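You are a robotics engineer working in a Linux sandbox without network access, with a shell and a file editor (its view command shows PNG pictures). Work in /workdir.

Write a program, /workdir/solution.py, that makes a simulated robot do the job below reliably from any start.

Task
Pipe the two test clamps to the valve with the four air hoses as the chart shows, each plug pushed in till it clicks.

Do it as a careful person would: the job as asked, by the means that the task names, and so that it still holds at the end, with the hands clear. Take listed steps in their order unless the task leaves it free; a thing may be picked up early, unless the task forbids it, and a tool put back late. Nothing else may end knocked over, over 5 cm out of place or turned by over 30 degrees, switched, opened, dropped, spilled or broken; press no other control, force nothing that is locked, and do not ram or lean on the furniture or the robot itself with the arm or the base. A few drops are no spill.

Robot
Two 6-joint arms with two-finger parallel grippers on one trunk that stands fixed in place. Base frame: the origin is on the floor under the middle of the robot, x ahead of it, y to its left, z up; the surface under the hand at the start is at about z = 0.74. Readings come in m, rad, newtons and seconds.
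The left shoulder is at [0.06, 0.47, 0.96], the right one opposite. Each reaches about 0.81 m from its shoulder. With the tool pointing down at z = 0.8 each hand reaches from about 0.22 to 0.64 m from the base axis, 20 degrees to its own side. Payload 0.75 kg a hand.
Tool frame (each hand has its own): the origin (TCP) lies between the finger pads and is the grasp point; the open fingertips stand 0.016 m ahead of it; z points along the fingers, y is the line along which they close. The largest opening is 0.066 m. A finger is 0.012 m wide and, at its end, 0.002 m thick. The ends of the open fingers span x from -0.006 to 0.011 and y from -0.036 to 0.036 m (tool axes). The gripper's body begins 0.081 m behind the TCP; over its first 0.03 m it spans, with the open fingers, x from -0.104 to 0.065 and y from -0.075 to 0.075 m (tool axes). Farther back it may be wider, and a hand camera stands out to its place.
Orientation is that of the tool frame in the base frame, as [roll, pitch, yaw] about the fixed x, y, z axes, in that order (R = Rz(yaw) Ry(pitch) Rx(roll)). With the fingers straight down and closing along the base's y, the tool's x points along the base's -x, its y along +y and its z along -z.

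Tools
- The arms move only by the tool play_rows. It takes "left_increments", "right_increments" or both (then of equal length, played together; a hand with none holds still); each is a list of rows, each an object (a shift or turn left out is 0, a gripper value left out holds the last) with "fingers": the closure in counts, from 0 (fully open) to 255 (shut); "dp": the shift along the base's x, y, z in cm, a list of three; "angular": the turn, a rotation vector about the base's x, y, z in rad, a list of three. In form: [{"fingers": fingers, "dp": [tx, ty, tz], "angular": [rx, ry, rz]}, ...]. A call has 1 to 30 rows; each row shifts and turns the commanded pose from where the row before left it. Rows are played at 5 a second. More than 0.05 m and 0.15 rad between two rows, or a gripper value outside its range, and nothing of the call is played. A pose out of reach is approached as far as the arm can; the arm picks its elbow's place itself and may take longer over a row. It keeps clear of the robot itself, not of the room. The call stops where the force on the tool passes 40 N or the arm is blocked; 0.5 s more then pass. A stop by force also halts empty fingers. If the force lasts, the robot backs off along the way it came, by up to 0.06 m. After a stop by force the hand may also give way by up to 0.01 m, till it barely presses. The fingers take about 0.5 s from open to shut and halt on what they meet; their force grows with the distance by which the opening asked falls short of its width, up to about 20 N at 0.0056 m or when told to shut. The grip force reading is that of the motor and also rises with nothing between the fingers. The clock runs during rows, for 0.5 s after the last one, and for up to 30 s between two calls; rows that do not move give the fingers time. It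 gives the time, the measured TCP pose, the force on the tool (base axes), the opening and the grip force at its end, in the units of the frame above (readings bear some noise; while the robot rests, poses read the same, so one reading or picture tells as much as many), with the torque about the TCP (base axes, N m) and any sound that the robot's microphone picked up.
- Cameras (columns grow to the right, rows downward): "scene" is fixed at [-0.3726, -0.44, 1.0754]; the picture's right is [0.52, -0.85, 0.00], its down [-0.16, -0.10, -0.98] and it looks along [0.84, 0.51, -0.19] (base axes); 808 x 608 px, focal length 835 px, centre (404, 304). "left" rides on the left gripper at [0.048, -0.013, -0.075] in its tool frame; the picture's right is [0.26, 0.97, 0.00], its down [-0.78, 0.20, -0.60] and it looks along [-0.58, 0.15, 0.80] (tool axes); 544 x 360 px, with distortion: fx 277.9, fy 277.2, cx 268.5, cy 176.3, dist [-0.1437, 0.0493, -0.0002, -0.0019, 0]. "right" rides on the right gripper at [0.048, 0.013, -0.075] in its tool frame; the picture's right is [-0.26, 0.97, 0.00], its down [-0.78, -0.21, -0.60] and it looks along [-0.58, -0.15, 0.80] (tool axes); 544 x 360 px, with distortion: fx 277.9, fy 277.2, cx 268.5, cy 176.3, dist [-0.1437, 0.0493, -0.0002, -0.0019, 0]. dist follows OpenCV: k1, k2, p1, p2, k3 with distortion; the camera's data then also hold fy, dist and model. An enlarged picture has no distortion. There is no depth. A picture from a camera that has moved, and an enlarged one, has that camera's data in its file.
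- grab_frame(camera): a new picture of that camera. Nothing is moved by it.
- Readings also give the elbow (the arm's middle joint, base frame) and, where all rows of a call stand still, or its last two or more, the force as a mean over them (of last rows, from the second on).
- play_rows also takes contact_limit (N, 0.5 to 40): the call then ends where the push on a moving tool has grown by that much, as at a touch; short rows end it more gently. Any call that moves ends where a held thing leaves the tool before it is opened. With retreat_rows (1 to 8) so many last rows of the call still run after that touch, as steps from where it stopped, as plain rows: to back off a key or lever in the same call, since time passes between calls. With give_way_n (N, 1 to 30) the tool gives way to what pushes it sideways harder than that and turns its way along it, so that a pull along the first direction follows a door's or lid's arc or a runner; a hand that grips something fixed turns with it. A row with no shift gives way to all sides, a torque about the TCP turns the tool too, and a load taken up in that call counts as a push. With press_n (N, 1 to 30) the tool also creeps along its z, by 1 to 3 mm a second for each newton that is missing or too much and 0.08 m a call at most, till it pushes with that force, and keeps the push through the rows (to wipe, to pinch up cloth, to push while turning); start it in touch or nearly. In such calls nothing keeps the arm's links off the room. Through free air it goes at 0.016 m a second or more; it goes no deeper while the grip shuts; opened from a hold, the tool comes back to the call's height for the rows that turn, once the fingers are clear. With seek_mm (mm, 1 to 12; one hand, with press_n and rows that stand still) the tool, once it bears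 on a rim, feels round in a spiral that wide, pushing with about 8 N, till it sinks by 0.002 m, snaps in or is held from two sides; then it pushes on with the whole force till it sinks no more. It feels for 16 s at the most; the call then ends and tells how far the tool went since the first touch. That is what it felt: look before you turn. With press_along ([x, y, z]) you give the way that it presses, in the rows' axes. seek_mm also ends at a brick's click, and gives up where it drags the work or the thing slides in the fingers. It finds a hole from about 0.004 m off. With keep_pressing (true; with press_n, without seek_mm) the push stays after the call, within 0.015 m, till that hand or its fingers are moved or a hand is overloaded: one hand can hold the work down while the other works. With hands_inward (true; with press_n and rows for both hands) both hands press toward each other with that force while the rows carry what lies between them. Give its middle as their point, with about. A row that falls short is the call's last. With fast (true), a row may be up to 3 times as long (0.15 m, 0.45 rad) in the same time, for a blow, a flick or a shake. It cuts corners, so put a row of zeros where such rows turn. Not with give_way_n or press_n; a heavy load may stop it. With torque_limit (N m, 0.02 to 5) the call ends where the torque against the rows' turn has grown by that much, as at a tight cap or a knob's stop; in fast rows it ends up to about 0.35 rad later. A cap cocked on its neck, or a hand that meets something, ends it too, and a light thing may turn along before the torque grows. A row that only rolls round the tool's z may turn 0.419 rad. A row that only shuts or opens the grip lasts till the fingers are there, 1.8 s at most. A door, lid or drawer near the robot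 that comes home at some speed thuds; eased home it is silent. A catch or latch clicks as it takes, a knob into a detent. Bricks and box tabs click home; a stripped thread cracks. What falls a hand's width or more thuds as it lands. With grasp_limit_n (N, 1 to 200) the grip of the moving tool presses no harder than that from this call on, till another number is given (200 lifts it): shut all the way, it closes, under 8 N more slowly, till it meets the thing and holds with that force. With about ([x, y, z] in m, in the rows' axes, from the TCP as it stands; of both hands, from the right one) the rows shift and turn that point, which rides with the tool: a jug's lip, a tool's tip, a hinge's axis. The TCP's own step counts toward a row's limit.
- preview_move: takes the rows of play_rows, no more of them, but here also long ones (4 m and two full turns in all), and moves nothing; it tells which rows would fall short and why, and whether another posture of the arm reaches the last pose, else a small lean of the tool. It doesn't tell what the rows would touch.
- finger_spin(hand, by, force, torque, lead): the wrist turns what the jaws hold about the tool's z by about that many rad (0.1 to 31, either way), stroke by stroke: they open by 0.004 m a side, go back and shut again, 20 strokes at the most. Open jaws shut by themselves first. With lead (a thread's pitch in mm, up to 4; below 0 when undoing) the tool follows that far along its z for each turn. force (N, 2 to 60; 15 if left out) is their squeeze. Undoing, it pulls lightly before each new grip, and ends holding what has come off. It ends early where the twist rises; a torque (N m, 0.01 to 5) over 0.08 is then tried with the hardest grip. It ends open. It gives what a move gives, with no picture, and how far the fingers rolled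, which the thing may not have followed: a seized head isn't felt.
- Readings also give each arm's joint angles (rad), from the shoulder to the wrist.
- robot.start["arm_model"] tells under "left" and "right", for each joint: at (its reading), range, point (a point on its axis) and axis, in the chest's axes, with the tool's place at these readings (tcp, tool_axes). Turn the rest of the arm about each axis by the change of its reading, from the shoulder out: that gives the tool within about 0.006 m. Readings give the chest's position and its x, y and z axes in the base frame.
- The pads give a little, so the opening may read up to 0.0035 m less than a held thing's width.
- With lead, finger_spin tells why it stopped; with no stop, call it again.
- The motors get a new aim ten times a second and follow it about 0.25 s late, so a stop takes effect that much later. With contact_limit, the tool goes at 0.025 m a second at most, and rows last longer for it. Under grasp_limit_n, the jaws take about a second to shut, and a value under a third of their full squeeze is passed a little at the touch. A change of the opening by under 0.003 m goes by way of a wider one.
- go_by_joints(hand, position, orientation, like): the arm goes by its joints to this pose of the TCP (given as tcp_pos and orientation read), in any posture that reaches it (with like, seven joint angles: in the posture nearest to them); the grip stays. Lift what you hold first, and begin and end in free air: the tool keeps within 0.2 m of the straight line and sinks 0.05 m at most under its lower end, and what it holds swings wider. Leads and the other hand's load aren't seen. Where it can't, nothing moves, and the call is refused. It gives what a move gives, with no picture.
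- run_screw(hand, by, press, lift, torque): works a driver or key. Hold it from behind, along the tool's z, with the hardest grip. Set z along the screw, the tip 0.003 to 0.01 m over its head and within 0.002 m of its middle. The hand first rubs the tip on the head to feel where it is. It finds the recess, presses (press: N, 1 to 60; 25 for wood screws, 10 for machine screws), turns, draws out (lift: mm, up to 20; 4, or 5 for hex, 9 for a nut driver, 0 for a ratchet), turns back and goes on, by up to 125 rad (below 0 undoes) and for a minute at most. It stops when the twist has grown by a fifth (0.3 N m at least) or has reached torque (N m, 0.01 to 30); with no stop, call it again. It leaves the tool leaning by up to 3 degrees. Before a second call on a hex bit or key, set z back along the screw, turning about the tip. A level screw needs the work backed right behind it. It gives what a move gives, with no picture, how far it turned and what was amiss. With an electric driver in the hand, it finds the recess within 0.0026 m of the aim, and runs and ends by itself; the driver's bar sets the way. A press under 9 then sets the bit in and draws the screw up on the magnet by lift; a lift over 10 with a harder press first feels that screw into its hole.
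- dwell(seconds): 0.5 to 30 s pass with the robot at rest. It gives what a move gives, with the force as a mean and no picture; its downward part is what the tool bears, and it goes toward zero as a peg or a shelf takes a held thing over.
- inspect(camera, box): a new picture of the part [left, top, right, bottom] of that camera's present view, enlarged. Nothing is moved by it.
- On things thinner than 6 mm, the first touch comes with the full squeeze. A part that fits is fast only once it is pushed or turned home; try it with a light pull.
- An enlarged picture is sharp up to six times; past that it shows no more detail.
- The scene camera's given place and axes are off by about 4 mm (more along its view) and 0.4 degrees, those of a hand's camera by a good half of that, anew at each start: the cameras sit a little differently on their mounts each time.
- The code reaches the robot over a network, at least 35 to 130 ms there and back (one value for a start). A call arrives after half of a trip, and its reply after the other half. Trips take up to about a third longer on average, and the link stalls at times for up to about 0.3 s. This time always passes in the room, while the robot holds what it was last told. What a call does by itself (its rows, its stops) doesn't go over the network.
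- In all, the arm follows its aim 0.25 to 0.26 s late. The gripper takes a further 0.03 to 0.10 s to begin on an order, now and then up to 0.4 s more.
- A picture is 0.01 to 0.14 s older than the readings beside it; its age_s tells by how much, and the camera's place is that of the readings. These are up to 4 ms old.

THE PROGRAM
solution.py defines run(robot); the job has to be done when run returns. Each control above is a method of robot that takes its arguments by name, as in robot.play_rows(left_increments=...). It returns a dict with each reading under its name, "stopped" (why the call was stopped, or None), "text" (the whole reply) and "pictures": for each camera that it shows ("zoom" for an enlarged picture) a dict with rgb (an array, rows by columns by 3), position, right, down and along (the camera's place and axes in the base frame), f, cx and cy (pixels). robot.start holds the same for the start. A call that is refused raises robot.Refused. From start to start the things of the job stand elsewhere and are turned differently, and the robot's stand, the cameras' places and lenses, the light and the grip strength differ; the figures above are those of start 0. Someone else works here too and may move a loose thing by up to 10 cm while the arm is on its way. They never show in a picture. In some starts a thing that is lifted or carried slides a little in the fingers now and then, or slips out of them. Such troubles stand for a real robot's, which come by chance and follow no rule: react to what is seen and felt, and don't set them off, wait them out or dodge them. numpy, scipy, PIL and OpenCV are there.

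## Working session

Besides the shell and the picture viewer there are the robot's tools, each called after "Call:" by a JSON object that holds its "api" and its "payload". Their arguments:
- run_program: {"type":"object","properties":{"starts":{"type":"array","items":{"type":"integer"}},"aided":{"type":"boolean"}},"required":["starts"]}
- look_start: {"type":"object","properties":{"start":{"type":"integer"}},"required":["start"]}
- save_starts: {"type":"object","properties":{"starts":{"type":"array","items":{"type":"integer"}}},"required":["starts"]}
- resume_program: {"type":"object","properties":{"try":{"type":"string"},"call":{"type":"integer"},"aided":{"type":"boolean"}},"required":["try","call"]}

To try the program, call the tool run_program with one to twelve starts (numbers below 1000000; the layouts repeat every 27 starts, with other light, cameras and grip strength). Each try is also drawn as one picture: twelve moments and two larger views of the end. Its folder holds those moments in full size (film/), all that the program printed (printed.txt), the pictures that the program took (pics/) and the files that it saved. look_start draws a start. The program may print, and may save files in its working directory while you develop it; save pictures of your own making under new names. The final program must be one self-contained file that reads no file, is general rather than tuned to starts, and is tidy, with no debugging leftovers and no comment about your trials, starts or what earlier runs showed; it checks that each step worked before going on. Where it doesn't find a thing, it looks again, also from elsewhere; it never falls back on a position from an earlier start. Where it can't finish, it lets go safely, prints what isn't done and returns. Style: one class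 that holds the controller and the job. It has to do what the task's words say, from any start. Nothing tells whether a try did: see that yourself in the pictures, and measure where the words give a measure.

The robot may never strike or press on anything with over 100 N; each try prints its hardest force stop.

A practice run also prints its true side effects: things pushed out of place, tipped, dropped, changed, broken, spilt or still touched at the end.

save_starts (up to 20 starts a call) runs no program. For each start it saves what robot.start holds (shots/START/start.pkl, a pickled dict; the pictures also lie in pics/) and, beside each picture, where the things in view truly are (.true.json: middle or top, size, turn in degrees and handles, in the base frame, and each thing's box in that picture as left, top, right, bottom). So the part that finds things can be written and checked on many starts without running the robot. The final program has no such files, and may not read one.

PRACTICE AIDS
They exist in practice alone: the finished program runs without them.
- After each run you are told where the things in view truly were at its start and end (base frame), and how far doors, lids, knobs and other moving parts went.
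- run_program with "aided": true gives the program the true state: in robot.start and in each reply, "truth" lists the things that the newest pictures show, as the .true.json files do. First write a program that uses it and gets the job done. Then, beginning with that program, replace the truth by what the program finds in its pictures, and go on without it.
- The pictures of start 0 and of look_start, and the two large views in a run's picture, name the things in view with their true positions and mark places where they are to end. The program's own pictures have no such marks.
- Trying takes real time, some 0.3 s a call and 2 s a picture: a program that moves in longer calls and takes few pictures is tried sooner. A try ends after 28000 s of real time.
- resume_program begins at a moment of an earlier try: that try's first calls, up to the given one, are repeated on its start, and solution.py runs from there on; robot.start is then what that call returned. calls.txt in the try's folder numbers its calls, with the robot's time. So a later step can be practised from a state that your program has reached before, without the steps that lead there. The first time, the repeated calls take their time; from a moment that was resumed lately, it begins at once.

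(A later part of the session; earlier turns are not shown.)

Call:
{"api": "run_program", "payload": {"starts": [2020,2024,2004,2005,2006,2007,2008,2009,2011,2012,2013,2014]}}

```text
start 2020: the program ran to its end; ended at 943 s after 698 calls; force stops 0; side effects: none; picture: runs/083_start2020/film.png
truly, at the start (base frame, m): blue air hose middle [0.385, 0.158, 0.743]; blue hose plug middle [0.415, 0.394, 0.747], turned -6.0 degrees; blue hose plug middle [0.365, -0.079, 0.747], turned 174.0 degrees; black air hose middle [0.301, -0.026, 0.743]; black hose plug middle [0.305, 0.212, 0.747], turned 1.0 degrees; black hose plug middle [0.309, -0.264, 0.747], turned -180.0 degrees; green air hose middle [0.231, 0.088, 0.743]; green hose plug middle [0.227, 0.325, 0.747], turned -2.0 degrees; green hose plug middle [0.253, -0.149, 0.747], turned 179.0 degrees; red air hose middle [0.208, -0.065, 0.745]; red hose plug middle [0.261, 0.163, 0.748], turned -21.0 degrees; red hose plug middle [0.231, -0.296, 0.747], turned -164.0 degrees
truly, at the end (base frame, m): blue air hose middle [0.301, 0.224, 0.765]; blue hose plug middle [0.421, 0.135, 0.78], turned 90.0 degrees; blue hose plug middle [0.421, 0.315, 0.779], turned 89.0 degrees; black air hose middle [0.3, 0.17, 0.76]; black hose plug middle [0.421, 0.085, 0.78], turned -89.0 degrees; black hose plug middle [0.421, 0.256, 0.78], turned -91.0 degrees; green air hose middle [0.305, -0.079, 0.769]; green hose plug middle [0.421, 0.035, 0.78], turned -91.0 degrees; green hose plug middle [0.421, -0.195, 0.78], turned -91.0 degrees; red air hose middle [0.298, -0.074, 0.764]; red hose plug middle [0.421, -0.135, 0.78], turned 93.0 degrees; red hose plug middle [0.421, -0.015, 0.78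], turned 88.0 degrees
All eight plugs have clicked in.

start 2024: the program ran to its end; ended at 850 s after 657 calls; force stops 0; side effects: none; picture: runs/083_start2024/film.png
truly, at the start (base frame, m): blue air hose middle [0.417, 0.08, 0.749]; blue hose plug middle [0.454, 0.315, 0.747], turned -7.0 degrees; blue hose plug middle [0.362, -0.148, 0.749], turned 151.0 degrees; black air hose middle [0.428, -0.096, 0.747]; black hose plug middle [0.316, 0.108, 0.748], turned 46.0 degrees; black hose plug middle [0.467, -0.326, 0.747], turned 176.0 degrees; green air hose middle [0.408, -0.005, 0.748]; green hose plug middle [0.404, 0.233, 0.747], turned -176.0 degrees; green hose plug middle [0.419, -0.241, 0.747], turned 11.0 degrees; red air hose middle [0.29, -0.03, 0.743]; red hose plug middle [0.293, 0.208, 0.747], turned 1.0 degrees; red hose plug middle [0.298, -0.268, 0.747], turned -180.0 degrees
truly, at the end (base frame, m): blue air hose middle [0.351, 0.124, 0.76]; blue hose plug middle [0.471, 0.035, 0.78], turned -90.0 degrees; blue hose plug middle [0.47, 0.216, 0.78], turned -91.0 degrees; black air hose middle [0.35, 0.069, 0.763]; black hose plug middle [0.471, -0.015, 0.78], turned -90.0 degrees; black hose plug middle [0.471, 0.155, 0.78], turned -90.0 degrees; green air hose middle [0.356, -0.181, 0.769]; green hose plug middle [0.471, -0.295, 0.78], turned 90.0 degrees; green hose plug middle [0.471, -0.065, 0.78], turned 91.0 degrees; red air hose middle [0.347, -0.173, 0.76]; red hose plug middle [0.471, -0.115, 0.78], turned -90.0 degrees; red hose plug middle [0.471, -0.235, 0.78], turned -89.0 degrees
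All eight plugs have clicked in.

start 2004: the program ran to its end; ended at 758 s after 611 calls; force stops 0; side effects: none; picture: runs/083_start2004/film.png
truly, at the start (base frame, m): blue air hose middle [0.482, 0.057, 0.743]; blue hose plug middle [0.476, 0.295, 0.747], turned 0.0 degrees; blue hose plug middle [0.485, -0.18, 0.747], turned 170.0 degrees; black air hose middle [0.437, -0.036, 0.746]; black hose plug middle [0.516, 0.187, 0.748], turned 151.0 degrees; black hose plug middle [0.398, -0.27, 0.748], turned -1.0 degrees; green air hose middle [0.361, 0.162, 0.743]; green hose plug middle [0.354, 0.4, 0.747], turned 3.0 degrees; green hose plug middle [0.381, -0.075, 0.747], turned -177.0 degrees; red air hose middle [0.313, 0.026, 0.743]; red hose plug middle [0.323, 0.264, 0.747], turned -1.0 degrees; red hose plug middle [0.313, -0.212, 0.747], turned 179.0 degrees
truly, at the end (base frame, m): blue air hose middle [0.401, 0.226, 0.76]; blue hose plug middle [0.521, 0.135, 0.78], turned -90.0 degrees; blue hose plug middle [0.521, 0.316, 0.78], turned -91.0 degrees; black air hose middle [0.399, 0.17, 0.767]; black hose plug middle [0.521, 0.085, 0.78], turned 89.0 degrees; black hose plug middle [0.521, 0.255, 0.779], turned 90.0 degrees; green air hose middle [0.407, -0.082, 0.76]; green hose plug middle [0.521, -0.195, 0.78], turned -89.0 degrees; green hose plug middle [0.52, 0.035, 0.78], turned -89.0 degrees; red air hose middle [0.396, -0.073, 0.763]; red hose plug middle [0.52, -0.015, 0.78], turned -89.0 degrees; red hose plug middle [0.521, -0.135, 0.78], turned -90.0 degrees
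All eight plugs have clicked in.

start 2005: the program ran to its end; ended at 768 s after 596 calls; force stops 0; side effects: none; picture: runs/083_start2005/film.png
truly, at the start (base frame, m): blue air hose middle [0.5, 0.005, 0.745]; blue hose plug middle [0.462, 0.24, 0.747], turned 14.0 degrees; blue hose plug middle [0.525, -0.232, 0.747], turned -180.0 degrees; black air hose middle [0.468, -0.044, 0.743]; black hose plug middle [0.533, 0.183, 0.747], turned -16.0 degrees; black hose plug middle [0.44, -0.279, 0.747], turned 176.0 degrees; green air hose middle [0.449, 0.12, 0.745]; green hose plug middle [0.45, 0.356, 0.747], turned 0.0 degrees; green hose plug middle [0.499, -0.109, 0.748], turned -160.0 degrees; red air hose middle [0.345, -0.097, 0.743]; red hose plug middle [0.391, 0.137, 0.747], turned -10.0 degrees; red hose plug middle [0.31, -0.332, 0.747], turned 170.0 degrees
truly, at the end (base frame, m): blue air hose middle [0.401, 0.227, 0.76]; blue hose plug middle [0.521, 0.135, 0.78], turned -90.0 degrees; blue hose plug middle [0.521, 0.315, 0.78], turned -92.0 degrees; black air hose middle [0.4, 0.169, 0.766]; black hose plug middle [0.521, 0.085, 0.78], turned -88.0 degrees; black hose plug middle [0.521, 0.255, 0.78], turned -86.0 degrees; green air hose middle [0.406, -0.081, 0.769]; green hose plug middle [0.521, -0.195, 0.78], turned 90.0 degrees; green hose plug middle [0.521, 0.034, 0.78], turned 92.0 degrees; red air hose middle [0.398, -0.074, 0.76]; red hose plug middle [0.521, -0.136, 0.78], turned -89.0 degrees; red hose plug middle [0.521, -0.015, 0.78], turned -91.0 degrees
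All eight plugs have clicked in.

start 2006: the program ran to its end; ended at 622 s after 519 calls; force stops 0; side effects: none; picture: runs/083_start2006/film.png
truly, at the start (base frame, m): blue air hose middle [0.408, 0.084, 0.743]; blue hose plug middle [0.4, 0.32, 0.747], turned 0.0 degrees; blue hose plug middle [0.455, -0.148, 0.747], turned -167.0 degrees; black air hose middle [0.398, -0.149, 0.743]; black hose plug middle [0.372, 0.086, 0.747], turned 4.0 degrees; black hose plug middle [0.447, -0.382, 0.747], turned -172.0 degrees; green air hose middle [0.354, -0.058, 0.743]; green hose plug middle [0.345, 0.179, 0.747], turned 4.0 degrees; green hose plug middle [0.374, -0.296, 0.747], turned -177.0 degrees; red air hose middle [0.292, -0.113, 0.743]; red hose plug middle [0.265, 0.124, 0.747], turned 8.0 degrees; red hose plug middle [0.329, -0.348, 0.747], turned -172.0 degrees
truly, at the end (base frame, m): blue air hose middle [0.351, 0.175, 0.762]; blue hose plug middle [0.471, 0.085, 0.78], turned -90.0 degrees; blue hose plug middle [0.471, 0.265, 0.78], turned -90.0 degrees; black air hose middle [0.35, 0.119, 0.759]; black hose plug middle [0.471, 0.035, 0.779], turned -90.0 degrees; black hose plug middle [0.471, 0.205, 0.78], turned -91.0 degrees; green air hose middle [0.356, -0.129, 0.766]; green hose plug middle [0.471, -0.245, 0.78], turned -90.0 degrees; green hose plug middle [0.471, -0.015, 0.78], turned -90.0 degrees; red air hose middle [0.348, -0.124, 0.76]; red hose plug middle [0.471, -0.185, 0.78], turned -89.0 degrees; red hose plug middle [0.471, -0.065, 0.78], turned -91.0 degrees
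All eight plugs have clicked in.

start 2007: the program ran to its end; ended at 949 s after 703 calls; force stops 0; side effects: none; picture: runs/083_start2007/film.png
truly, at the start (base frame, m): blue air hose middle [0.48, 0.019, 0.746]; blue hose plug middle [0.486, 0.257, 0.747], turned 1.0 degrees; blue hose plug middle [0.483, -0.219, 0.747], turned 178.0 degrees; black air hose middle [0.37, 0.085, 0.743]; black hose plug middle [0.335, 0.32, 0.747], turned 10.0 degrees; black hose plug middle [0.417, -0.149, 0.747], turned -170.0 degrees; green air hose middle [0.458, 0.093, 0.743]; green hose plug middle [0.431, 0.329, 0.747], turned 5.0 degrees; green hose plug middle [0.516, -0.137, 0.747], turned -164.0 degrees; red air hose middle [0.348, 0.012, 0.743]; red hose plug middle [0.329, 0.249, 0.747], turned 6.0 degrees; red hose plug middle [0.377, -0.225, 0.747], turned -174.0 degrees
truly, at the end (base frame, m): blue air hose middle [0.4, 0.226, 0.763]; blue hose plug middle [0.521, 0.135, 0.78], turned -88.0 degrees; blue hose plug middle [0.521, 0.315, 0.78], turned 96.0 degrees; black air hose middle [0.399, 0.17, 0.761]; black hose plug middle [0.521, 0.255, 0.78], turned -90.0 degrees; black hose plug middle [0.521, 0.085, 0.78], turned -90.0 degrees; green air hose middle [0.407, -0.079, 0.765]; green hose plug middle [0.521, -0.195, 0.78], turned -89.0 degrees; green hose plug middle [0.521, 0.034, 0.78], turned -89.0 degrees; red air hose middle [0.398, -0.073, 0.759]; red hose plug middle [0.52, -0.136, 0.78], turned -89.0 degrees; red hose plug middle [0.521, -0.015, 0.78], turned -91.0 degrees
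All eight plugs have clicked in.

start 2008: the program ran to its end; ended at 918 s after 689 calls; force stops 0; side effects: none; picture: runs/083_start2008/film.png
truly, at the start (base frame, m): blue air hose middle [0.419, 0.118, 0.745]; blue hose plug middle [0.454, 0.354, 0.747], turned -6.0 degrees; blue hose plug middle [0.361, -0.111, 0.748], turned 154.0 degrees; black air hose middle [0.411, -0.016, 0.743]; black hose plug middle [0.386, 0.22, 0.747], turned 5.0 degrees; black hose plug middle [0.452, -0.25, 0.747], turned -174.0 degrees; green air hose middle [0.356, 0.137, 0.745]; green hose plug middle [0.412, 0.369, 0.747], turned -14.0 degrees; green hose plug middle [0.306, -0.096, 0.748], turned 164.0 degrees; red air hose middle [0.32, -0.062, 0.743]; red hose plug middle [0.283, 0.174, 0.747], turned 10.0 degrees; red hose plug middle [0.367, -0.295, 0.747], turned -170.0 degrees
truly, at the end (base frame, m): blue air hose middle [0.351, 0.174, 0.76]; blue hose plug middle [0.471, 0.085, 0.78], turned -90.0 degrees; blue hose plug middle [0.471, 0.265, 0.78], turned -90.0 degrees; black air hose middle [0.35, 0.119, 0.762]; black hose plug middle [0.471, 0.035, 0.779], turned -90.0 degrees; black hose plug middle [0.471, 0.205, 0.78], turned -90.0 degrees; green air hose middle [0.357, -0.127, 0.775]; green hose plug middle [0.471, -0.245, 0.78], turned -90.0 degrees; green hose plug middle [0.471, -0.015, 0.78], turned 87.0 degrees; red air hose middle [0.348, -0.123, 0.76]; red hose plug middle [0.471, -0.185, 0.78], turned -89.0 degrees; red hose plug middle [0.471, -0.065, 0.78], turned -91.0 degrees
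All eight plugs have clicked in.

start 2009: the program ran to its end; ended at 756 s after 622 calls; force stops 0; side effects: none; picture: runs/083_start2009/film.png
truly, at the start (base frame, m): blue air hose middle [0.46, -0.012, 0.743]; blue hose plug middle [0.477, 0.226, 0.747], turned -3.0 degrees; blue hose plug middle [0.454, -0.25, 0.747], turned 177.0 degrees; black air hose middle [0.503, -0.11, 0.743]; black hose plug middle [0.5, 0.128, 0.747], turned 2.0 degrees; black hose plug middle [0.517, -0.348, 0.747], turned -178.0 degrees; green air hose middle [0.356, -0.011, 0.743]; green hose plug middle [0.325, 0.225, 0.747], turned 9.0 degrees; green hose plug middle [0.398, -0.245, 0.747], turned -171.0 degrees; red air hose middle [0.317, -0.178, 0.743]; red hose plug middle [0.283, 0.057, 0.747], turned 18.0 degrees; red hose plug middle [0.329, -0.416, 0.747], turned -180.0 degrees
truly, at the end (base frame, m): blue air hose middle [0.4, 0.124, 0.764]; blue hose plug middle [0.521, 0.035, 0.78], turned -90.0 degrees; blue hose plug middle [0.521, 0.215, 0.78], turned -90.0 degrees; black air hose middle [0.4, 0.071, 0.76]; black hose plug middle [0.521, -0.015, 0.78], turned -90.0 degrees; black hose plug middle [0.521, 0.155, 0.78], turned -91.0 degrees; green air hose middle [0.405, -0.181, 0.769]; green hose plug middle [0.521, -0.065, 0.78], turned 80.0 degrees; green hose plug middle [0.52, -0.295, 0.78], turned 93.0 degrees; red air hose middle [0.4, -0.159, 0.76]; red hose plug middle [0.521, -0.235, 0.78], turned -89.0 degrees; red hose plug middle [0.52, -0.115, 0.78], turned -90.0 degrees
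All eight plugs have clicked in.

start 2011: the program ran to its end; ended at 686 s after 553 calls; force stops 0; side effects: none; picture: runs/083_start2011/film.png
truly, at the start (base frame, m): blue air hose middle [0.399, 0.115, 0.743]; blue hose plug middle [0.43, 0.349, 0.747], turned -9.0 degrees; blue hose plug middle [0.416, -0.12, 0.747], turned -169.0 degrees; black air hose middle [0.338, 0.044, 0.743]; black hose plug middle [0.336, 0.282, 0.747], turned 2.0 degrees; black hose plug middle [0.351, -0.194, 0.747], turned -178.0 degrees; green air hose middle [0.275, 0.132, 0.743]; green hose plug middle [0.271, 0.37, 0.747], turned 2.0 degrees; green hose plug middle [0.29, -0.105, 0.747], turned -178.0 degrees; red air hose middle [0.264, -0.046, 0.743]; red hose plug middle [0.225, 0.189, 0.747], turned 11.0 degrees; red hose plug middle [0.312, -0.279, 0.747], turned -170.0 degrees
truly, at the end (base frame, m): blue air hose middle [0.301, 0.174, 0.762]; blue hose plug middle [0.421, 0.085, 0.78], turned -90.0 degrees; blue hose plug middle [0.421, 0.265, 0.78], turned -90.0 degrees; black air hose middle [0.3, 0.119, 0.759]; black hose plug middle [0.421, 0.035, 0.78], turned -90.0 degrees; black hose plug middle [0.42, 0.205, 0.779], turned -90.0 degrees; green air hose middle [0.306, -0.131, 0.765]; green hose plug middle [0.421, -0.245, 0.78], turned -90.0 degrees; green hose plug middle [0.421, -0.015, 0.78], turned -90.0 degrees; red air hose middle [0.299, -0.126, 0.759]; red hose plug middle [0.421, -0.185, 0.78], turned -89.0 degrees; red hose plug middle [0.421, -0.065, 0.78], turned -90.0 degrees
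All eight plugs have clicked in.

start 2012: the program ran to its end; ended at 893 s after 672 calls; force stops 0; side effects: none; picture: runs/083_start2012/film.png
truly, at the start (base frame, m): blue air hose middle [0.416, 0.146, 0.743]; blue hose plug middle [0.43, 0.384, 0.747], turned -3.0 degrees; blue hose plug middle [0.412, -0.092, 0.747], turned 175.0 degrees; black air hose middle [0.366, 0.091, 0.745]; black hose plug middle [0.321, 0.324, 0.748], turned 20.0 degrees; black hose plug middle [0.378, -0.147, 0.747], turned 177.0 degrees; green air hose middle [0.332, 0.166, 0.743]; green hose plug middle [0.336, 0.404, 0.747], turned 0.0 degrees; green hose plug middle [0.34, -0.072, 0.747], turned -180.0 degrees; red air hose middle [0.289, 0.014, 0.743]; red hose plug middle [0.269, 0.251, 0.747], turned 6.0 degrees; red hose plug middle [0.32, -0.222, 0.747], turned -174.0 degrees
truly, at the end (base frame, m): blue air hose middle [0.351, 0.174, 0.76]; blue hose plug middle [0.471, 0.085, 0.78], turned -90.0 degrees; blue hose plug middle [0.471, 0.265, 0.78], turned -90.0 degrees; black air hose middle [0.349, 0.119, 0.761]; black hose plug middle [0.471, 0.035, 0.779], turned -90.0 degrees; black hose plug middle [0.471, 0.205, 0.779], turned -90.0 degrees; green air hose middle [0.357, -0.13, 0.76]; green hose plug middle [0.471, -0.245, 0.78], turned -90.0 degrees; green hose plug middle [0.471, -0.015, 0.78], turned -89.0 degrees; red air hose middle [0.349, -0.108, 0.767]; red hose plug middle [0.47, -0.065, 0.779], turned -90.0 degrees; red hose plug middle [0.471, -0.185, 0.78], turned -89.0 degrees
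All eight plugs have clicked in.

start 2013: the program ran to its end; ended at 774 s after 613 calls; force stops 0; side effects: none; picture: runs/083_start2013/film.png
truly, at the start (base frame, m): blue air hose middle [0.363, 0.103, 0.743]; blue hose plug middle [0.365, 0.34, 0.747], turned -6.0 degrees; blue hose plug middle [0.383, -0.133, 0.747], turned 179.0 degrees; black air hose middle [0.341, -0.007, 0.747]; black hose plug middle [0.417, 0.219, 0.747], turned 159.0 degrees; black hose plug middle [0.262, -0.232, 0.749], turned -17.0 degrees; green air hose middle [0.325, 0.211, 0.747]; green hose plug middle [0.309, 0.448, 0.747], turned 3.0 degrees; green hose plug middle [0.364, -0.023, 0.748], turned -174.0 degrees; red air hose middle [0.26, -0.007, 0.746]; red hose plug middle [0.221, 0.225, 0.747], turned 6.0 degrees; red hose plug middle [0.357, -0.221, 0.748], turned -148.0 degrees; hose chart middle [0.739, 0.042, 0.873], turned -109.0 degrees
truly, at the end (base frame, m): blue air hose middle [0.3, 0.223, 0.765]; blue hose plug middle [0.421, 0.135, 0.78], turned -90.0 degrees; blue hose plug middle [0.421, 0.315, 0.78], turned -90.0 degrees; black air hose middle [0.3, 0.171, 0.76]; black hose plug middle [0.421, 0.085, 0.78], turned -89.0 degrees; black hose plug middle [0.421, 0.255, 0.78], turned -91.0 degrees; green air hose middle [0.306, -0.078, 0.765]; green hose plug middle [0.421, -0.195, 0.78], turned -91.0 degrees; green hose plug middle [0.421, 0.035, 0.78], turned -90.0 degrees; red air hose middle [0.298, -0.074, 0.759]; red hose plug middle [0.421, -0.135, 0.78], turned -89.0 degrees; red hose plug middle [0.421, -0.015, 0.78], turned -91.0 degrees
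All eight plugs have clicked in.

start 2014: the program ran to its end; ended at 788 s after 628 calls; force stops 0; side effects: none; picture: runs/083_start2014/film.png
truly, at the start (base frame, m): blue air hose middle [0.385, 0.062, 0.743]; blue hose plug middle [0.371, 0.298, 0.747], turned 2.0 degrees; blue hose plug middle [0.417, -0.173, 0.747], turned -177.0 degrees; black air hose middle [0.354, -0.083, 0.743]; black hose plug middle [0.34, 0.154, 0.747], turned 5.0 degrees; black hose plug middle [0.385, -0.319, 0.747], turned -172.0 degrees; green air hose middle [0.315, 0.016, 0.743]; green hose plug middle [0.319, 0.254, 0.747], turned 1.0 degrees; green hose plug middle [0.323, -0.222, 0.747], turned -180.0 degrees; red air hose middle [0.375, -0.022, 0.745]; red hose plug middle [0.336, 0.212, 0.747], turned 15.0 degrees; red hose plug middle [0.393, -0.259, 0.747], turned 180.0 degrees
truly, at the end (base frame, m): blue air hose middle [0.351, 0.176, 0.76]; blue hose plug middle [0.471, 0.085, 0.78], turned -90.0 degrees; blue hose plug middle [0.471, 0.265, 0.78], turned -90.0 degrees; black air hose middle [0.35, 0.118, 0.765]; black hose plug middle [0.471, 0.035, 0.779], turned 113.0 degrees; black hose plug middle [0.471, 0.205, 0.779], turned -82.0 degrees; green air hose middle [0.356, -0.13, 0.764]; green hose plug middle [0.471, -0.245, 0.78], turned -91.0 degrees; green hose plug middle [0.471, -0.015, 0.78], turned -90.0 degrees; red air hose middle [0.354, -0.098, 0.76]; red hose plug middle [0.471, -0.185, 0.78], turned -90.0 degrees; red hose plug middle [0.471, -0.065, 0.78], turned -90.0 degrees
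All eight plugs have clicked in.
```

```bash
cd /workdir; python3 - <<'E'
import glob,os,cv2,numpy as np
ims=[]
for s in (2014,2009):
    fs=sorted(glob.glob(f'runs/083_start{s}/pics/*_zoom.png'),key=lambda f:int(os.path.basename(f).split('_')[0]))
    ims.append(np.hstack([cv2.resize(cv2.imread(f),(850,560)) for f in (fs[-4],fs[-2])]))
cv2.imwrite('tmp/p1.png',np.vstack(ims))
E
cmp solution.py src/prog_082.py && echo same
```

```text
same
```

View /workdir/tmp/p1.png

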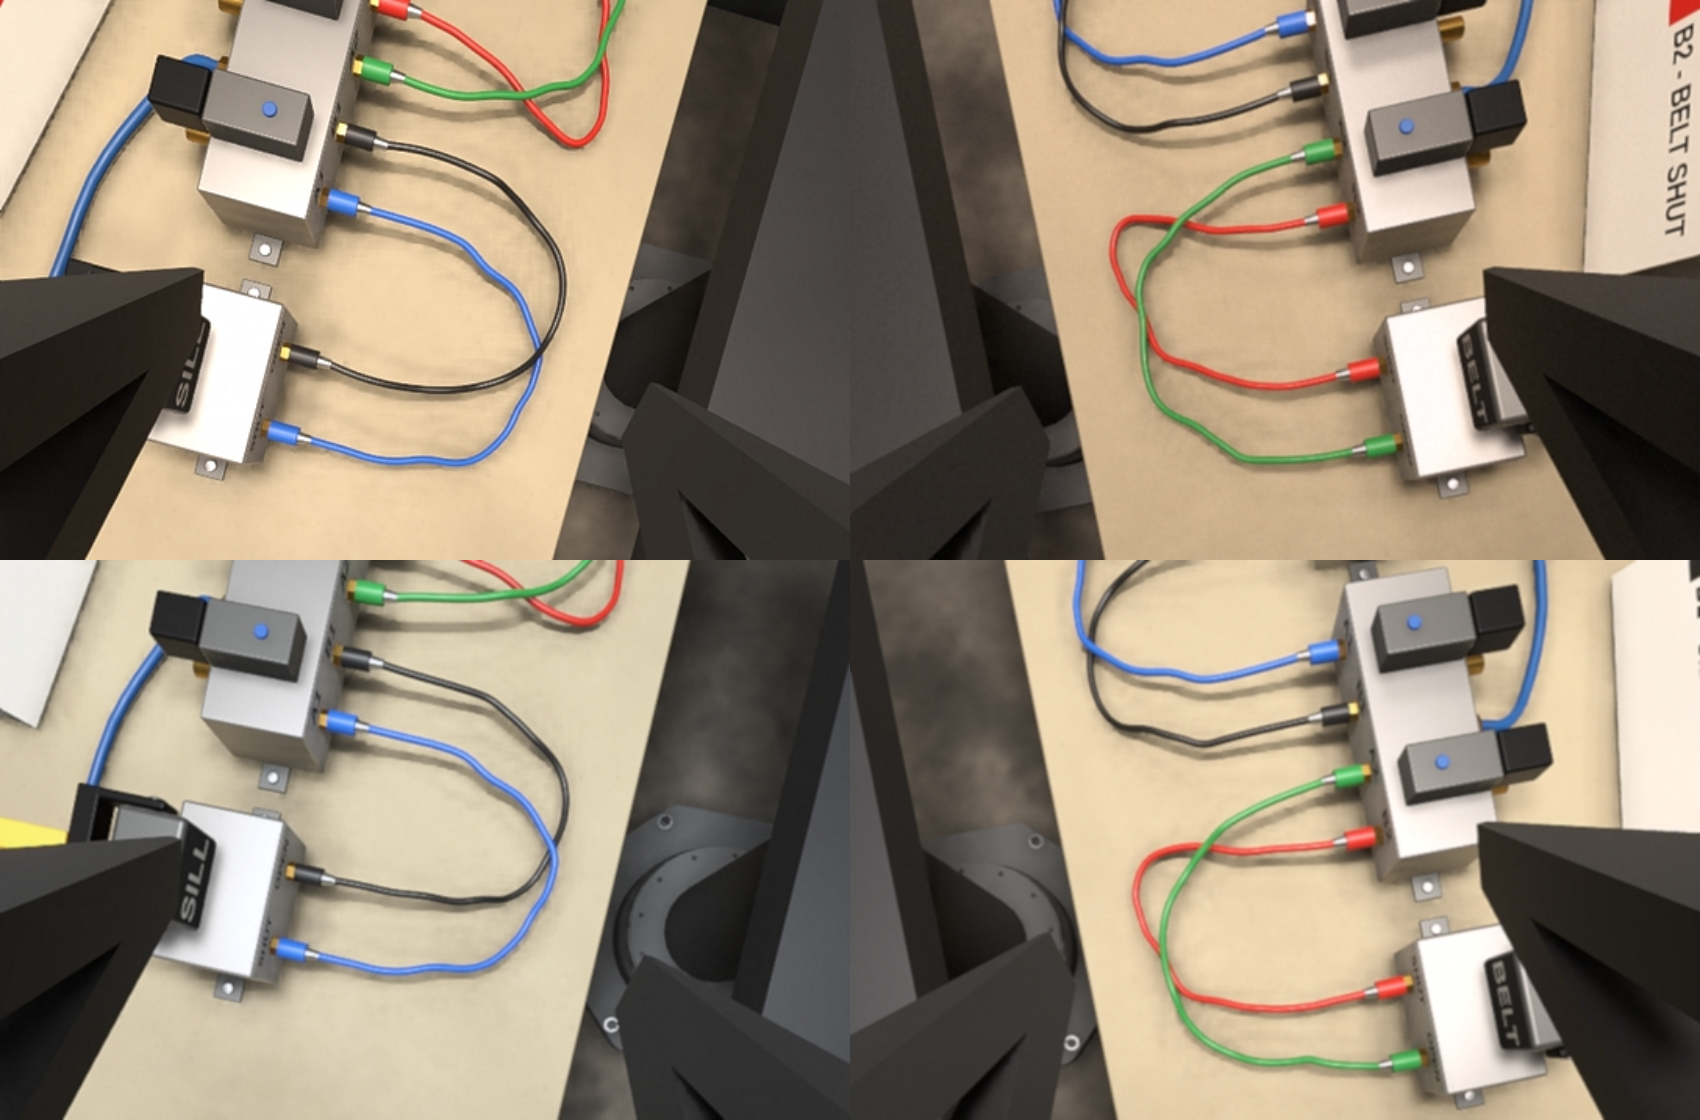

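Call:
{"api": "run_program", "payload": {"starts": [2037,2051,2047,2030,2043,2017,2018,2019,2021,2022]}}

```text
start 2037: the program ran to its end; ended at 970 s after 783 calls; force stops 0; side effects: none; picture: runs/084_start2037/film.png
truly, at the start (base frame, m): blue air hose middle [0.386, -0.027, 0.745]; blue hose plug middle [0.391, 0.211, 0.747], turned 4.0 degrees; blue hose plug middle [0.359, -0.264, 0.747], turned 168.0 degrees; black air hose middle [0.39, -0.146, 0.746]; black hose plug middle [0.353, 0.084, 0.748], turned 25.0 degrees; black hose plug middle [0.359, -0.379, 0.748], turned 163.0 degrees; green air hose middle [0.397, 0.012, 0.747]; green hose plug middle [0.347, 0.24, 0.747], turned -160.0 degrees; green hose plug middle [0.381, -0.222, 0.748], turned -10.0 degrees; red air hose middle [0.23, 0.048, 0.743]; red hose plug middle [0.246, 0.285, 0.747], turned -2.0 degrees; red hose plug middle [0.225, -0.19, 0.747], turned 177.0 degrees
truly, at the end (base frame, m): blue air hose middle [0.301, 0.225, 0.762]; blue hose plug middle [0.421, 0.135, 0.78], turned -90.0 degrees; blue hose plug middle [0.421, 0.315, 0.78], turned -90.0 degrees; black air hose middle [0.301, 0.169, 0.759]; black hose plug middle [0.421, 0.085, 0.78], turned -89.0 degrees; black hose plug middle [0.421, 0.255, 0.78], turned -90.0 degrees; green air hose middle [0.305, -0.079, 0.768]; green hose plug middle [0.421, -0.195, 0.78], turned -91.0 degrees; green hose plug middle [0.421, 0.035, 0.78], turned -90.0 degrees; red air hose middle [0.297, -0.078, 0.76]; red hose plug middle [0.421, -0.015, 0.78], turned -90.0 degrees; red hose plug middle [0.421, -0.135, 0.78], turned -88.0 degrees
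All eight plugs have clicked in.

start 2051: the program ran to its end; ended at 1001 s after 793 calls; force stops 0; side effects: none; picture: runs/084_start2051/film.png
truly, at the start (base frame, m): blue air hose middle [0.417, 0.08, 0.749]; blue hose plug middle [0.454, 0.315, 0.747], turned -7.0 degrees; blue hose plug middle [0.362, -0.148, 0.749], turned 151.0 degrees; black air hose middle [0.428, -0.096, 0.747]; black hose plug middle [0.316, 0.108, 0.748], turned 46.0 degrees; black hose plug middle [0.467, -0.326, 0.747], turned 176.0 degrees; green air hose middle [0.408, -0.005, 0.748]; green hose plug middle [0.404, 0.233, 0.747], turned -176.0 degrees; green hose plug middle [0.419, -0.241, 0.747], turned 11.0 degrees; red air hose middle [0.29, -0.03, 0.743]; red hose plug middle [0.293, 0.208, 0.747], turned 1.0 degrees; red hose plug middle [0.298, -0.268, 0.747], turned -180.0 degrees
truly, at the end (base frame, m): blue air hose middle [0.352, 0.126, 0.764]; blue hose plug middle [0.471, 0.035, 0.779], turned 91.0 degrees; blue hose plug middle [0.471, 0.215, 0.78], turned 89.0 degrees; black air hose middle [0.35, 0.073, 0.762]; black hose plug middle [0.471, -0.015, 0.78], turned -90.0 degrees; black hose plug middle [0.471, 0.155, 0.78], turned -90.0 degrees; green air hose middle [0.357, -0.179, 0.768]; green hose plug middle [0.471, -0.295, 0.78], turned 90.0 degrees; green hose plug middle [0.471, -0.065, 0.78], turned 90.0 degrees; red air hose middle [0.348, -0.173, 0.76]; red hose plug middle [0.471, -0.235, 0.78], turned -88.0 degrees; red hose plug middle [0.471, -0.114, 0.78], turned -91.0 degrees
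All eight plugs have clicked in.

start 2047: the program ran to its end; ended at 950 s after 696 calls; force stops 0; side effects: none; picture: runs/084_start2047/film.png
truly, at the start (base frame, m): blue air hose middle [0.385, 0.158, 0.743]; blue hose plug middle [0.415, 0.394, 0.747], turned -6.0 degrees; blue hose plug middle [0.365, -0.079, 0.747], turned 174.0 degrees; black air hose middle [0.301, -0.026, 0.743]; black hose plug middle [0.305, 0.212, 0.747], turned 0.0 degrees; black hose plug middle [0.309, -0.264, 0.747], turned -180.0 degrees; green air hose middle [0.231, 0.088, 0.743]; green hose plug middle [0.227, 0.325, 0.747], turned -2.0 degrees; green hose plug middle [0.253, -0.149, 0.747], turned 179.0 degrees; red air hose middle [0.208, -0.065, 0.745]; red hose plug middle [0.261, 0.163, 0.748], turned -21.0 degrees; red hose plug middle [0.231, -0.296, 0.747], turned -164.0 degrees
truly, at the end (base frame, m): blue air hose middle [0.301, 0.219, 0.768]; blue hose plug middle [0.421, 0.315, 0.78], turned 90.0 degrees; blue hose plug middle [0.421, 0.135, 0.78], turned 90.0 degrees; black air hose middle [0.3, 0.17, 0.76]; black hose plug middle [0.421, 0.085, 0.78], turned -90.0 degrees; black hose plug middle [0.421, 0.255, 0.78], turned -90.0 degrees; green air hose middle [0.305, -0.08, 0.768]; green hose plug middle [0.421, 0.035, 0.779], turned -90.0 degrees; green hose plug middle [0.421, -0.195, 0.78], turned -91.0 degrees; red air hose middle [0.298, -0.076, 0.764]; red hose plug middle [0.421, -0.135, 0.78], turned 91.0 degrees; red hose plug middle [0.421, -0.015, 0.78], turned 89.0 degrees
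All eight plugs have clicked in.

start 2030: the program ran to its end; ended at 707 s after 604 calls; force stops 0; side effects: none; picture: runs/084_start2030/film.png
truly, at the start (base frame, m): blue air hose middle [0.345, 0.034, 0.746]; blue hose plug middle [0.261, 0.256, 0.747], turned 31.0 degrees; blue hose plug middle [0.389, -0.199, 0.747], turned -179.0 degrees; black air hose middle [0.307, 0.026, 0.746]; black hose plug middle [0.371, 0.253, 0.747], turned -4.0 degrees; green air hose middle [0.302, -0.056, 0.745]; green hose plug middle [0.23, 0.17, 0.747], turned 26.0 degrees; green hose plug middle [0.364, -0.287, 0.747], turned -169.0 degrees; red air hose middle [0.276, -0.033, 0.743]; red hose plug middle [0.328, 0.199, 0.747], turned -13.0 degrees; red hose plug middle [0.243, -0.269, 0.747], turned 171.0 degrees
truly, at the end (base frame, m): blue air hose middle [0.301, 0.123, 0.76]; blue hose plug middle [0.421, 0.035, 0.78], turned -89.0 degrees; blue hose plug middle [0.421, 0.215, 0.78], turned -91.0 degrees; black air hose middle [0.3, 0.069, 0.766]; black hose plug middle [0.421, -0.015, 0.78], turned 91.0 degrees; black hose plug middle [0.421, 0.155, 0.779], turned 88.0 degrees; green air hose middle [0.307, -0.179, 0.759]; green hose plug middle [0.421, -0.295, 0.78], turned -90.0 degrees; green hose plug middle [0.421, -0.065, 0.78], turned -90.0 degrees; red air hose middle [0.298, -0.172, 0.761]; red hose plug middle [0.421, -0.235, 0.78], turned -90.0 degrees; red hose plug middle [0.421, -0.115, 0.78], turned -90.0 degrees
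All eight plugs have clicked in.

start 2043: the program ran to its end; ended at 769 s after 615 calls; force stops 0; side effects: none; picture: runs/084_start2043/film.png
truly, at the start (base frame, m): blue air hose middle [0.418, 0.108, 0.743]; blue hose plug middle [0.415, 0.346, 0.747], turned 2.0 degrees; blue hose plug middle [0.432, -0.13, 0.747], turned -178.0 degrees; black air hose middle [0.457, -0.072, 0.743]; black hose plug middle [0.449, 0.166, 0.747], turned 6.0 degrees; black hose plug middle [0.47, -0.31, 0.747], turned -179.0 degrees; green air hose middle [0.338, 0.197, 0.748]; green hose plug middle [0.342, 0.435, 0.748], turned 168.0 degrees; green hose plug middle [0.38, -0.033, 0.748], turned 41.0 degrees; red air hose middle [0.354, -0.01, 0.746]; red hose plug middle [0.289, 0.218, 0.748], turned 22.0 degrees; red hose plug middle [0.395, -0.244, 0.748], turned -179.0 degrees
truly, at the end (base frame, m): blue air hose middle [0.351, 0.223, 0.762]; blue hose plug middle [0.471, 0.135, 0.78], turned -90.0 degrees; blue hose plug middle [0.471, 0.315, 0.78], turned -90.0 degrees; black air hose middle [0.35, 0.17, 0.76]; black hose plug middle [0.471, 0.085, 0.78], turned -90.0 degrees; black hose plug middle [0.471, 0.255, 0.78], turned -90.0 degrees; green air hose middle [0.354, -0.08, 0.769]; green hose plug middle [0.471, -0.195, 0.78], turned 89.0 degrees; green hose plug middle [0.471, 0.035, 0.78], turned 149.0 degrees; red air hose middle [0.348, -0.077, 0.761]; red hose plug middle [0.471, -0.135, 0.78], turned -89.0 degrees; red hose plug middle [0.471, -0.015, 0.78], turned -91.0 degrees
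All eight plugs have clicked in.

start 2017: the program ran to its end; ended at 692 s after 591 calls; force stops 0; side effects: none; picture: runs/084_start2017/film.png
truly, at the start (base frame, m): blue air hose middle [0.483, 0.002, 0.743]; blue hose plug middle [0.505, 0.239, 0.747], turned -4.0 degrees; blue hose plug middle [0.472, -0.235, 0.747], turned 176.0 degrees; black air hose middle [0.435, -0.13, 0.744]; black hose plug middle [0.486, 0.1, 0.754], turned -17.0 degrees; black hose plug middle [0.428, -0.366, 0.747], turned -179.0 degrees; green air hose middle [0.402, -0.022, 0.743]; green hose plug middle [0.426, 0.214, 0.747], turned -8.0 degrees; green hose plug middle [0.394, -0.26, 0.747], turned 176.0 degrees; red air hose middle [0.331, 0.049, 0.743]; red hose plug middle [0.312, 0.287, 0.747], turned 6.0 degrees; red hose plug middle [0.36, -0.187, 0.747], turned -174.0 degrees
truly, at the end (base frame, m): blue air hose middle [0.401, 0.176, 0.76]; blue hose plug middle [0.521, 0.085, 0.78], turned -90.0 degrees; blue hose plug middle [0.521, 0.265, 0.78], turned -91.0 degrees; black air hose middle [0.4, 0.119, 0.762]; black hose plug middle [0.521, 0.035, 0.78], turned -90.0 degrees; black hose plug middle [0.521, 0.205, 0.779], turned -90.0 degrees; green air hose middle [0.406, -0.13, 0.765]; green hose plug middle [0.521, -0.245, 0.78], turned -90.0 degrees; green hose plug middle [0.521, -0.015, 0.78], turned -90.0 degrees; red air hose middle [0.398, -0.123, 0.759]; red hose plug middle [0.521, -0.185, 0.78], turned -89.0 degrees; red hose plug middle [0.521, -0.065, 0.78], turned -91.0 degrees
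All eight plugs have clicked in.

start 2018: the program ran to its end; ended at 730 s after 617 calls; force stops 0; side effects: none; picture: runs/084_start2018/film.png
truly, at the start (base frame, m): blue air hose middle [0.468, 0.04, 0.743]; blue hose plug middle [0.474, 0.278, 0.747], turned 0.0 degrees; blue hose plug middle [0.473, -0.198, 0.747], turned 180.0 degrees; black air hose middle [0.51, -0.128, 0.743]; black hose plug middle [0.508, 0.11, 0.747], turned 2.0 degrees; black hose plug middle [0.525, -0.366, 0.747], turned -178.0 degrees; green air hose middle [0.383, 0.128, 0.743]; green hose plug middle [0.424, 0.363, 0.747], turned -8.0 degrees; green hose plug middle [0.354, -0.108, 0.747], turned 172.0 degrees; red air hose middle [0.376, -0.121, 0.743]; red hose plug middle [0.393, 0.116, 0.747], turned -3.0 degrees; red hose plug middle [0.369, -0.359, 0.747], turned 177.0 degrees
truly, at the end (base frame, m): blue air hose middle [0.4, 0.174, 0.763]; blue hose plug middle [0.521, 0.085, 0.78], turned -90.0 degrees; blue hose plug middle [0.521, 0.265, 0.78], turned -90.0 degrees; black air hose middle [0.4, 0.119, 0.76]; black hose plug middle [0.521, 0.035, 0.78], turned -90.0 degrees; black hose plug middle [0.521, 0.205, 0.78], turned -91.0 degrees; green air hose middle [0.407, -0.13, 0.761]; green hose plug middle [0.52, -0.245, 0.78], turned -91.0 degrees; green hose plug middle [0.521, -0.015, 0.78], turned -90.0 degrees; red air hose middle [0.397, -0.119, 0.764]; red hose plug middle [0.52, -0.185, 0.78], turned -90.0 degrees; red hose plug middle [0.521, -0.065, 0.78], turned -90.0 degrees
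All eight plugs have clicked in.

start 2019: the program ran to its end; ended at 656 s after 528 calls; force stops 0; side effects: none; picture: runs/084_start2019/film.png
truly, at the start (base frame, m): blue air hose middle [0.352, 0.058, 0.745]; blue hose plug middle [0.328, 0.294, 0.748], turned 6.0 degrees; blue hose plug middle [0.415, -0.17, 0.748], turned -157.0 degrees; black air hose middle [0.352, 0.201, 0.748]; black hose plug middle [0.456, 0.415, 0.748], turned 150.0 degrees; black hose plug middle [0.243, -0.011, 0.748], turned -26.0 degrees; green air hose middle [0.377, 0.063, 0.748]; green hose plug middle [0.41, 0.298, 0.748], turned -11.0 degrees; green hose plug middle [0.373, -0.175, 0.748], turned -179.0 degrees; red air hose middle [0.351, -0.127, 0.743]; red hose plug middle [0.42, 0.101, 0.747], turned -15.0 degrees; red hose plug middle [0.312, -0.36, 0.747], turned 175.0 degrees
truly, at the end (base frame, m): blue air hose middle [0.3, 0.174, 0.762]; blue hose plug middle [0.421, 0.085, 0.779], turned -90.0 degrees; blue hose plug middle [0.421, 0.265, 0.78], turned -90.0 degrees; black air hose middle [0.301, 0.12, 0.765]; black hose plug middle [0.421, 0.035, 0.78], turned 90.0 degrees; black hose plug middle [0.421, 0.205, 0.78], turned 88.0 degrees; green air hose middle [0.307, -0.129, 0.759]; green hose plug middle [0.421, -0.245, 0.78], turned -90.0 degrees; green hose plug middle [0.421, -0.015, 0.78], turned -90.0 degrees; red air hose middle [0.298, -0.123, 0.76]; red hose plug middle [0.421, -0.185, 0.78], turned -90.0 degrees; red hose plug middle [0.421, -0.065, 0.779], turned -90.0 degrees
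All eight plugs have clicked in.

start 2021: the program ran to its end; ended at 696 s after 570 calls; force stops 0; side effects: none; picture: runs/084_start2021/film.png
truly, at the start (base frame, m): blue air hose middle [0.393, 0.071, 0.743]; blue hose plug middle [0.387, 0.309, 0.747], turned 3.0 degrees; blue hose plug middle [0.41, -0.167, 0.747], turned -177.0 degrees; black air hose middle [0.351, -0.06, 0.743]; black hose plug middle [0.368, 0.178, 0.747], turned -3.0 degrees; black hose plug middle [0.346, -0.298, 0.747], turned 177.0 degrees; green air hose middle [0.305, 0.092, 0.743]; green hose plug middle [0.29, 0.33, 0.747], turned 5.0 degrees; green hose plug middle [0.332, -0.144, 0.747], turned -175.0 degrees; red air hose middle [0.265, 0.024, 0.743]; red hose plug middle [0.257, 0.262, 0.747], turned 3.0 degrees; red hose plug middle [0.283, -0.214, 0.747], turned -177.0 degrees
truly, at the end (base frame, m): blue air hose middle [0.351, 0.175, 0.76]; blue hose plug middle [0.471, 0.085, 0.78], turned -90.0 degrees; blue hose plug middle [0.471, 0.265, 0.78], turned -91.0 degrees; black air hose middle [0.349, 0.119, 0.763]; black hose plug middle [0.471, 0.035, 0.78], turned -90.0 degrees; black hose plug middle [0.471, 0.205, 0.78], turned -90.0 degrees; green air hose middle [0.355, -0.129, 0.767]; green hose plug middle [0.471, -0.245, 0.78], turned -91.0 degrees; green hose plug middle [0.471, -0.015, 0.78], turned -90.0 degrees; red air hose middle [0.348, -0.125, 0.76]; red hose plug middle [0.471, -0.185, 0.78], turned -89.0 degrees; red hose plug middle [0.471, -0.065, 0.78], turned -90.0 degrees
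All eight plugs have clicked in.

start 2022: the program ran to its end; ended at 711 s after 593 calls; force stops 0; side effects: none; picture: runs/084_start2022/film.png
truly, at the start (base frame, m): blue air hose middle [0.497, 0.027, 0.743]; blue hose plug middle [0.482, 0.264, 0.747], turned 5.0 degrees; blue hose plug middle [0.522, -0.21, 0.747], turned -175.0 degrees; black air hose middle [0.4, -0.009, 0.743]; black hose plug middle [0.399, 0.228, 0.747], turned -5.0 degrees; black hose plug middle [0.435, -0.244, 0.747], turned -172.0 degrees; green air hose middle [0.457, 0.085, 0.743]; green hose plug middle [0.444, 0.322, 0.747], turned 5.0 degrees; green hose plug middle [0.497, -0.149, 0.747], turned -168.0 degrees; red air hose middle [0.347, 0.02, 0.743]; red hose plug middle [0.354, 0.258, 0.747], turned 0.0 degrees; red hose plug middle [0.352, -0.218, 0.747], turned 180.0 degrees
truly, at the end (base frame, m): blue air hose middle [0.401, 0.226, 0.76]; blue hose plug middle [0.521, 0.135, 0.78], turned -89.0 degrees; blue hose plug middle [0.521, 0.315, 0.78], turned -91.0 degrees; black air hose middle [0.399, 0.169, 0.761]; black hose plug middle [0.521, 0.085, 0.779], turned -90.0 degrees; black hose plug middle [0.521, 0.255, 0.78], turned -90.0 degrees; green air hose middle [0.406, -0.079, 0.766]; green hose plug middle [0.521, -0.195, 0.78], turned -89.0 degrees; green hose plug middle [0.521, 0.034, 0.78], turned -88.0 degrees; red air hose middle [0.398, -0.07, 0.76]; red hose plug middle [0.521, -0.136, 0.78], turned -88.0 degrees; red hose plug middle [0.521, -0.015, 0.78], turned -91.0 degrees
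All eight plugs have clicked in.
```

```bash
cd /workdir; python3 - <<'E'
import glob,os,cv2,numpy as np
fs=sorted(glob.glob('runs/084_start2043/pics/*_zoom.png'),key=lambda f:int(os.path.basename(f).split('_')[0]))
cv2.imwrite('tmp/p1.png',np.hstack([cv2.resize(cv2.imread(f),(850,560)) for f in (fs[-4],fs[-2])]))
E
cmp solution.py runs/084_start2043/solution.py && cmp solution.py runs/083_start2004/solution.py && echo "solution.py is the tried file"; grep -n "open(\|pickle\|truth\|tracer\|print(" solution.py; grep -c "^class " solution.py; cat runs/08[34]_start*/printed.txt | sort | uniq -c
```

```text
solution.py is the tried file
1310:            print(f"Setback: {setback}.")
1328:        print(f"Not done: {', '.join(missing)}." if missing else "All eight plugs have clicked in.")
1
     22 All eight plugs have clicked in.
```

View /workdir/tmp/p1.png

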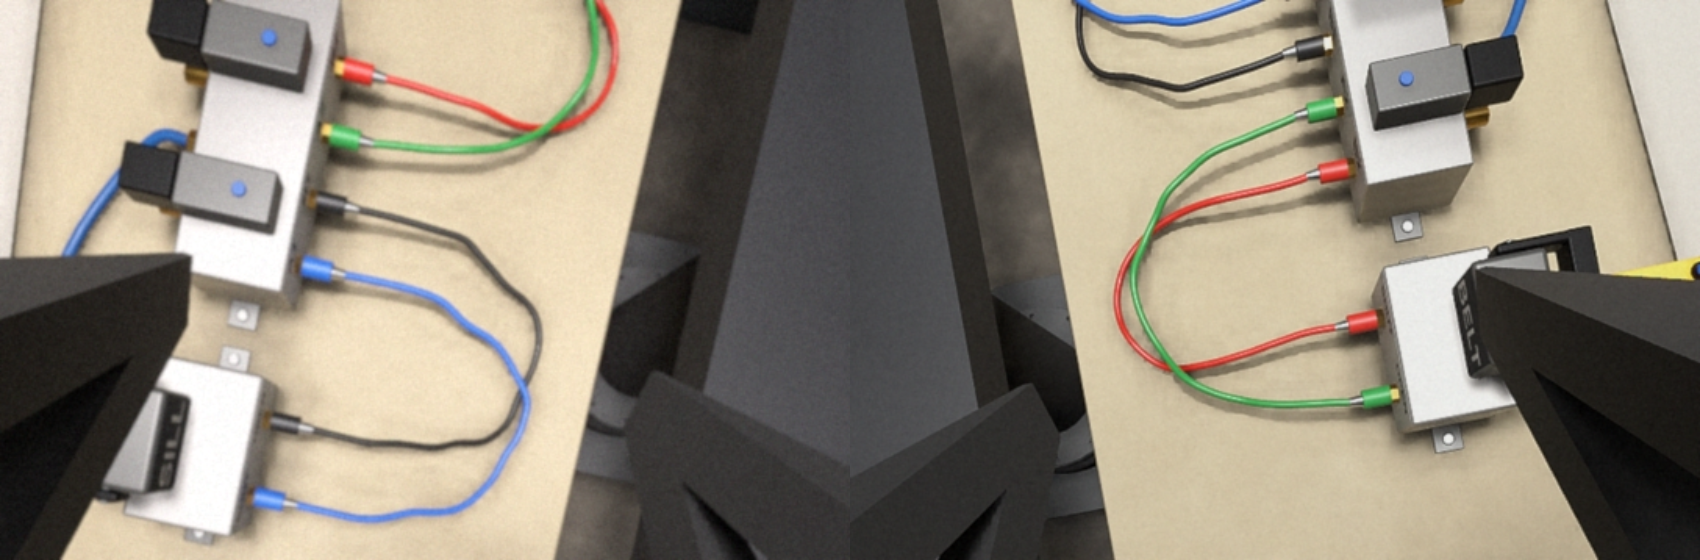

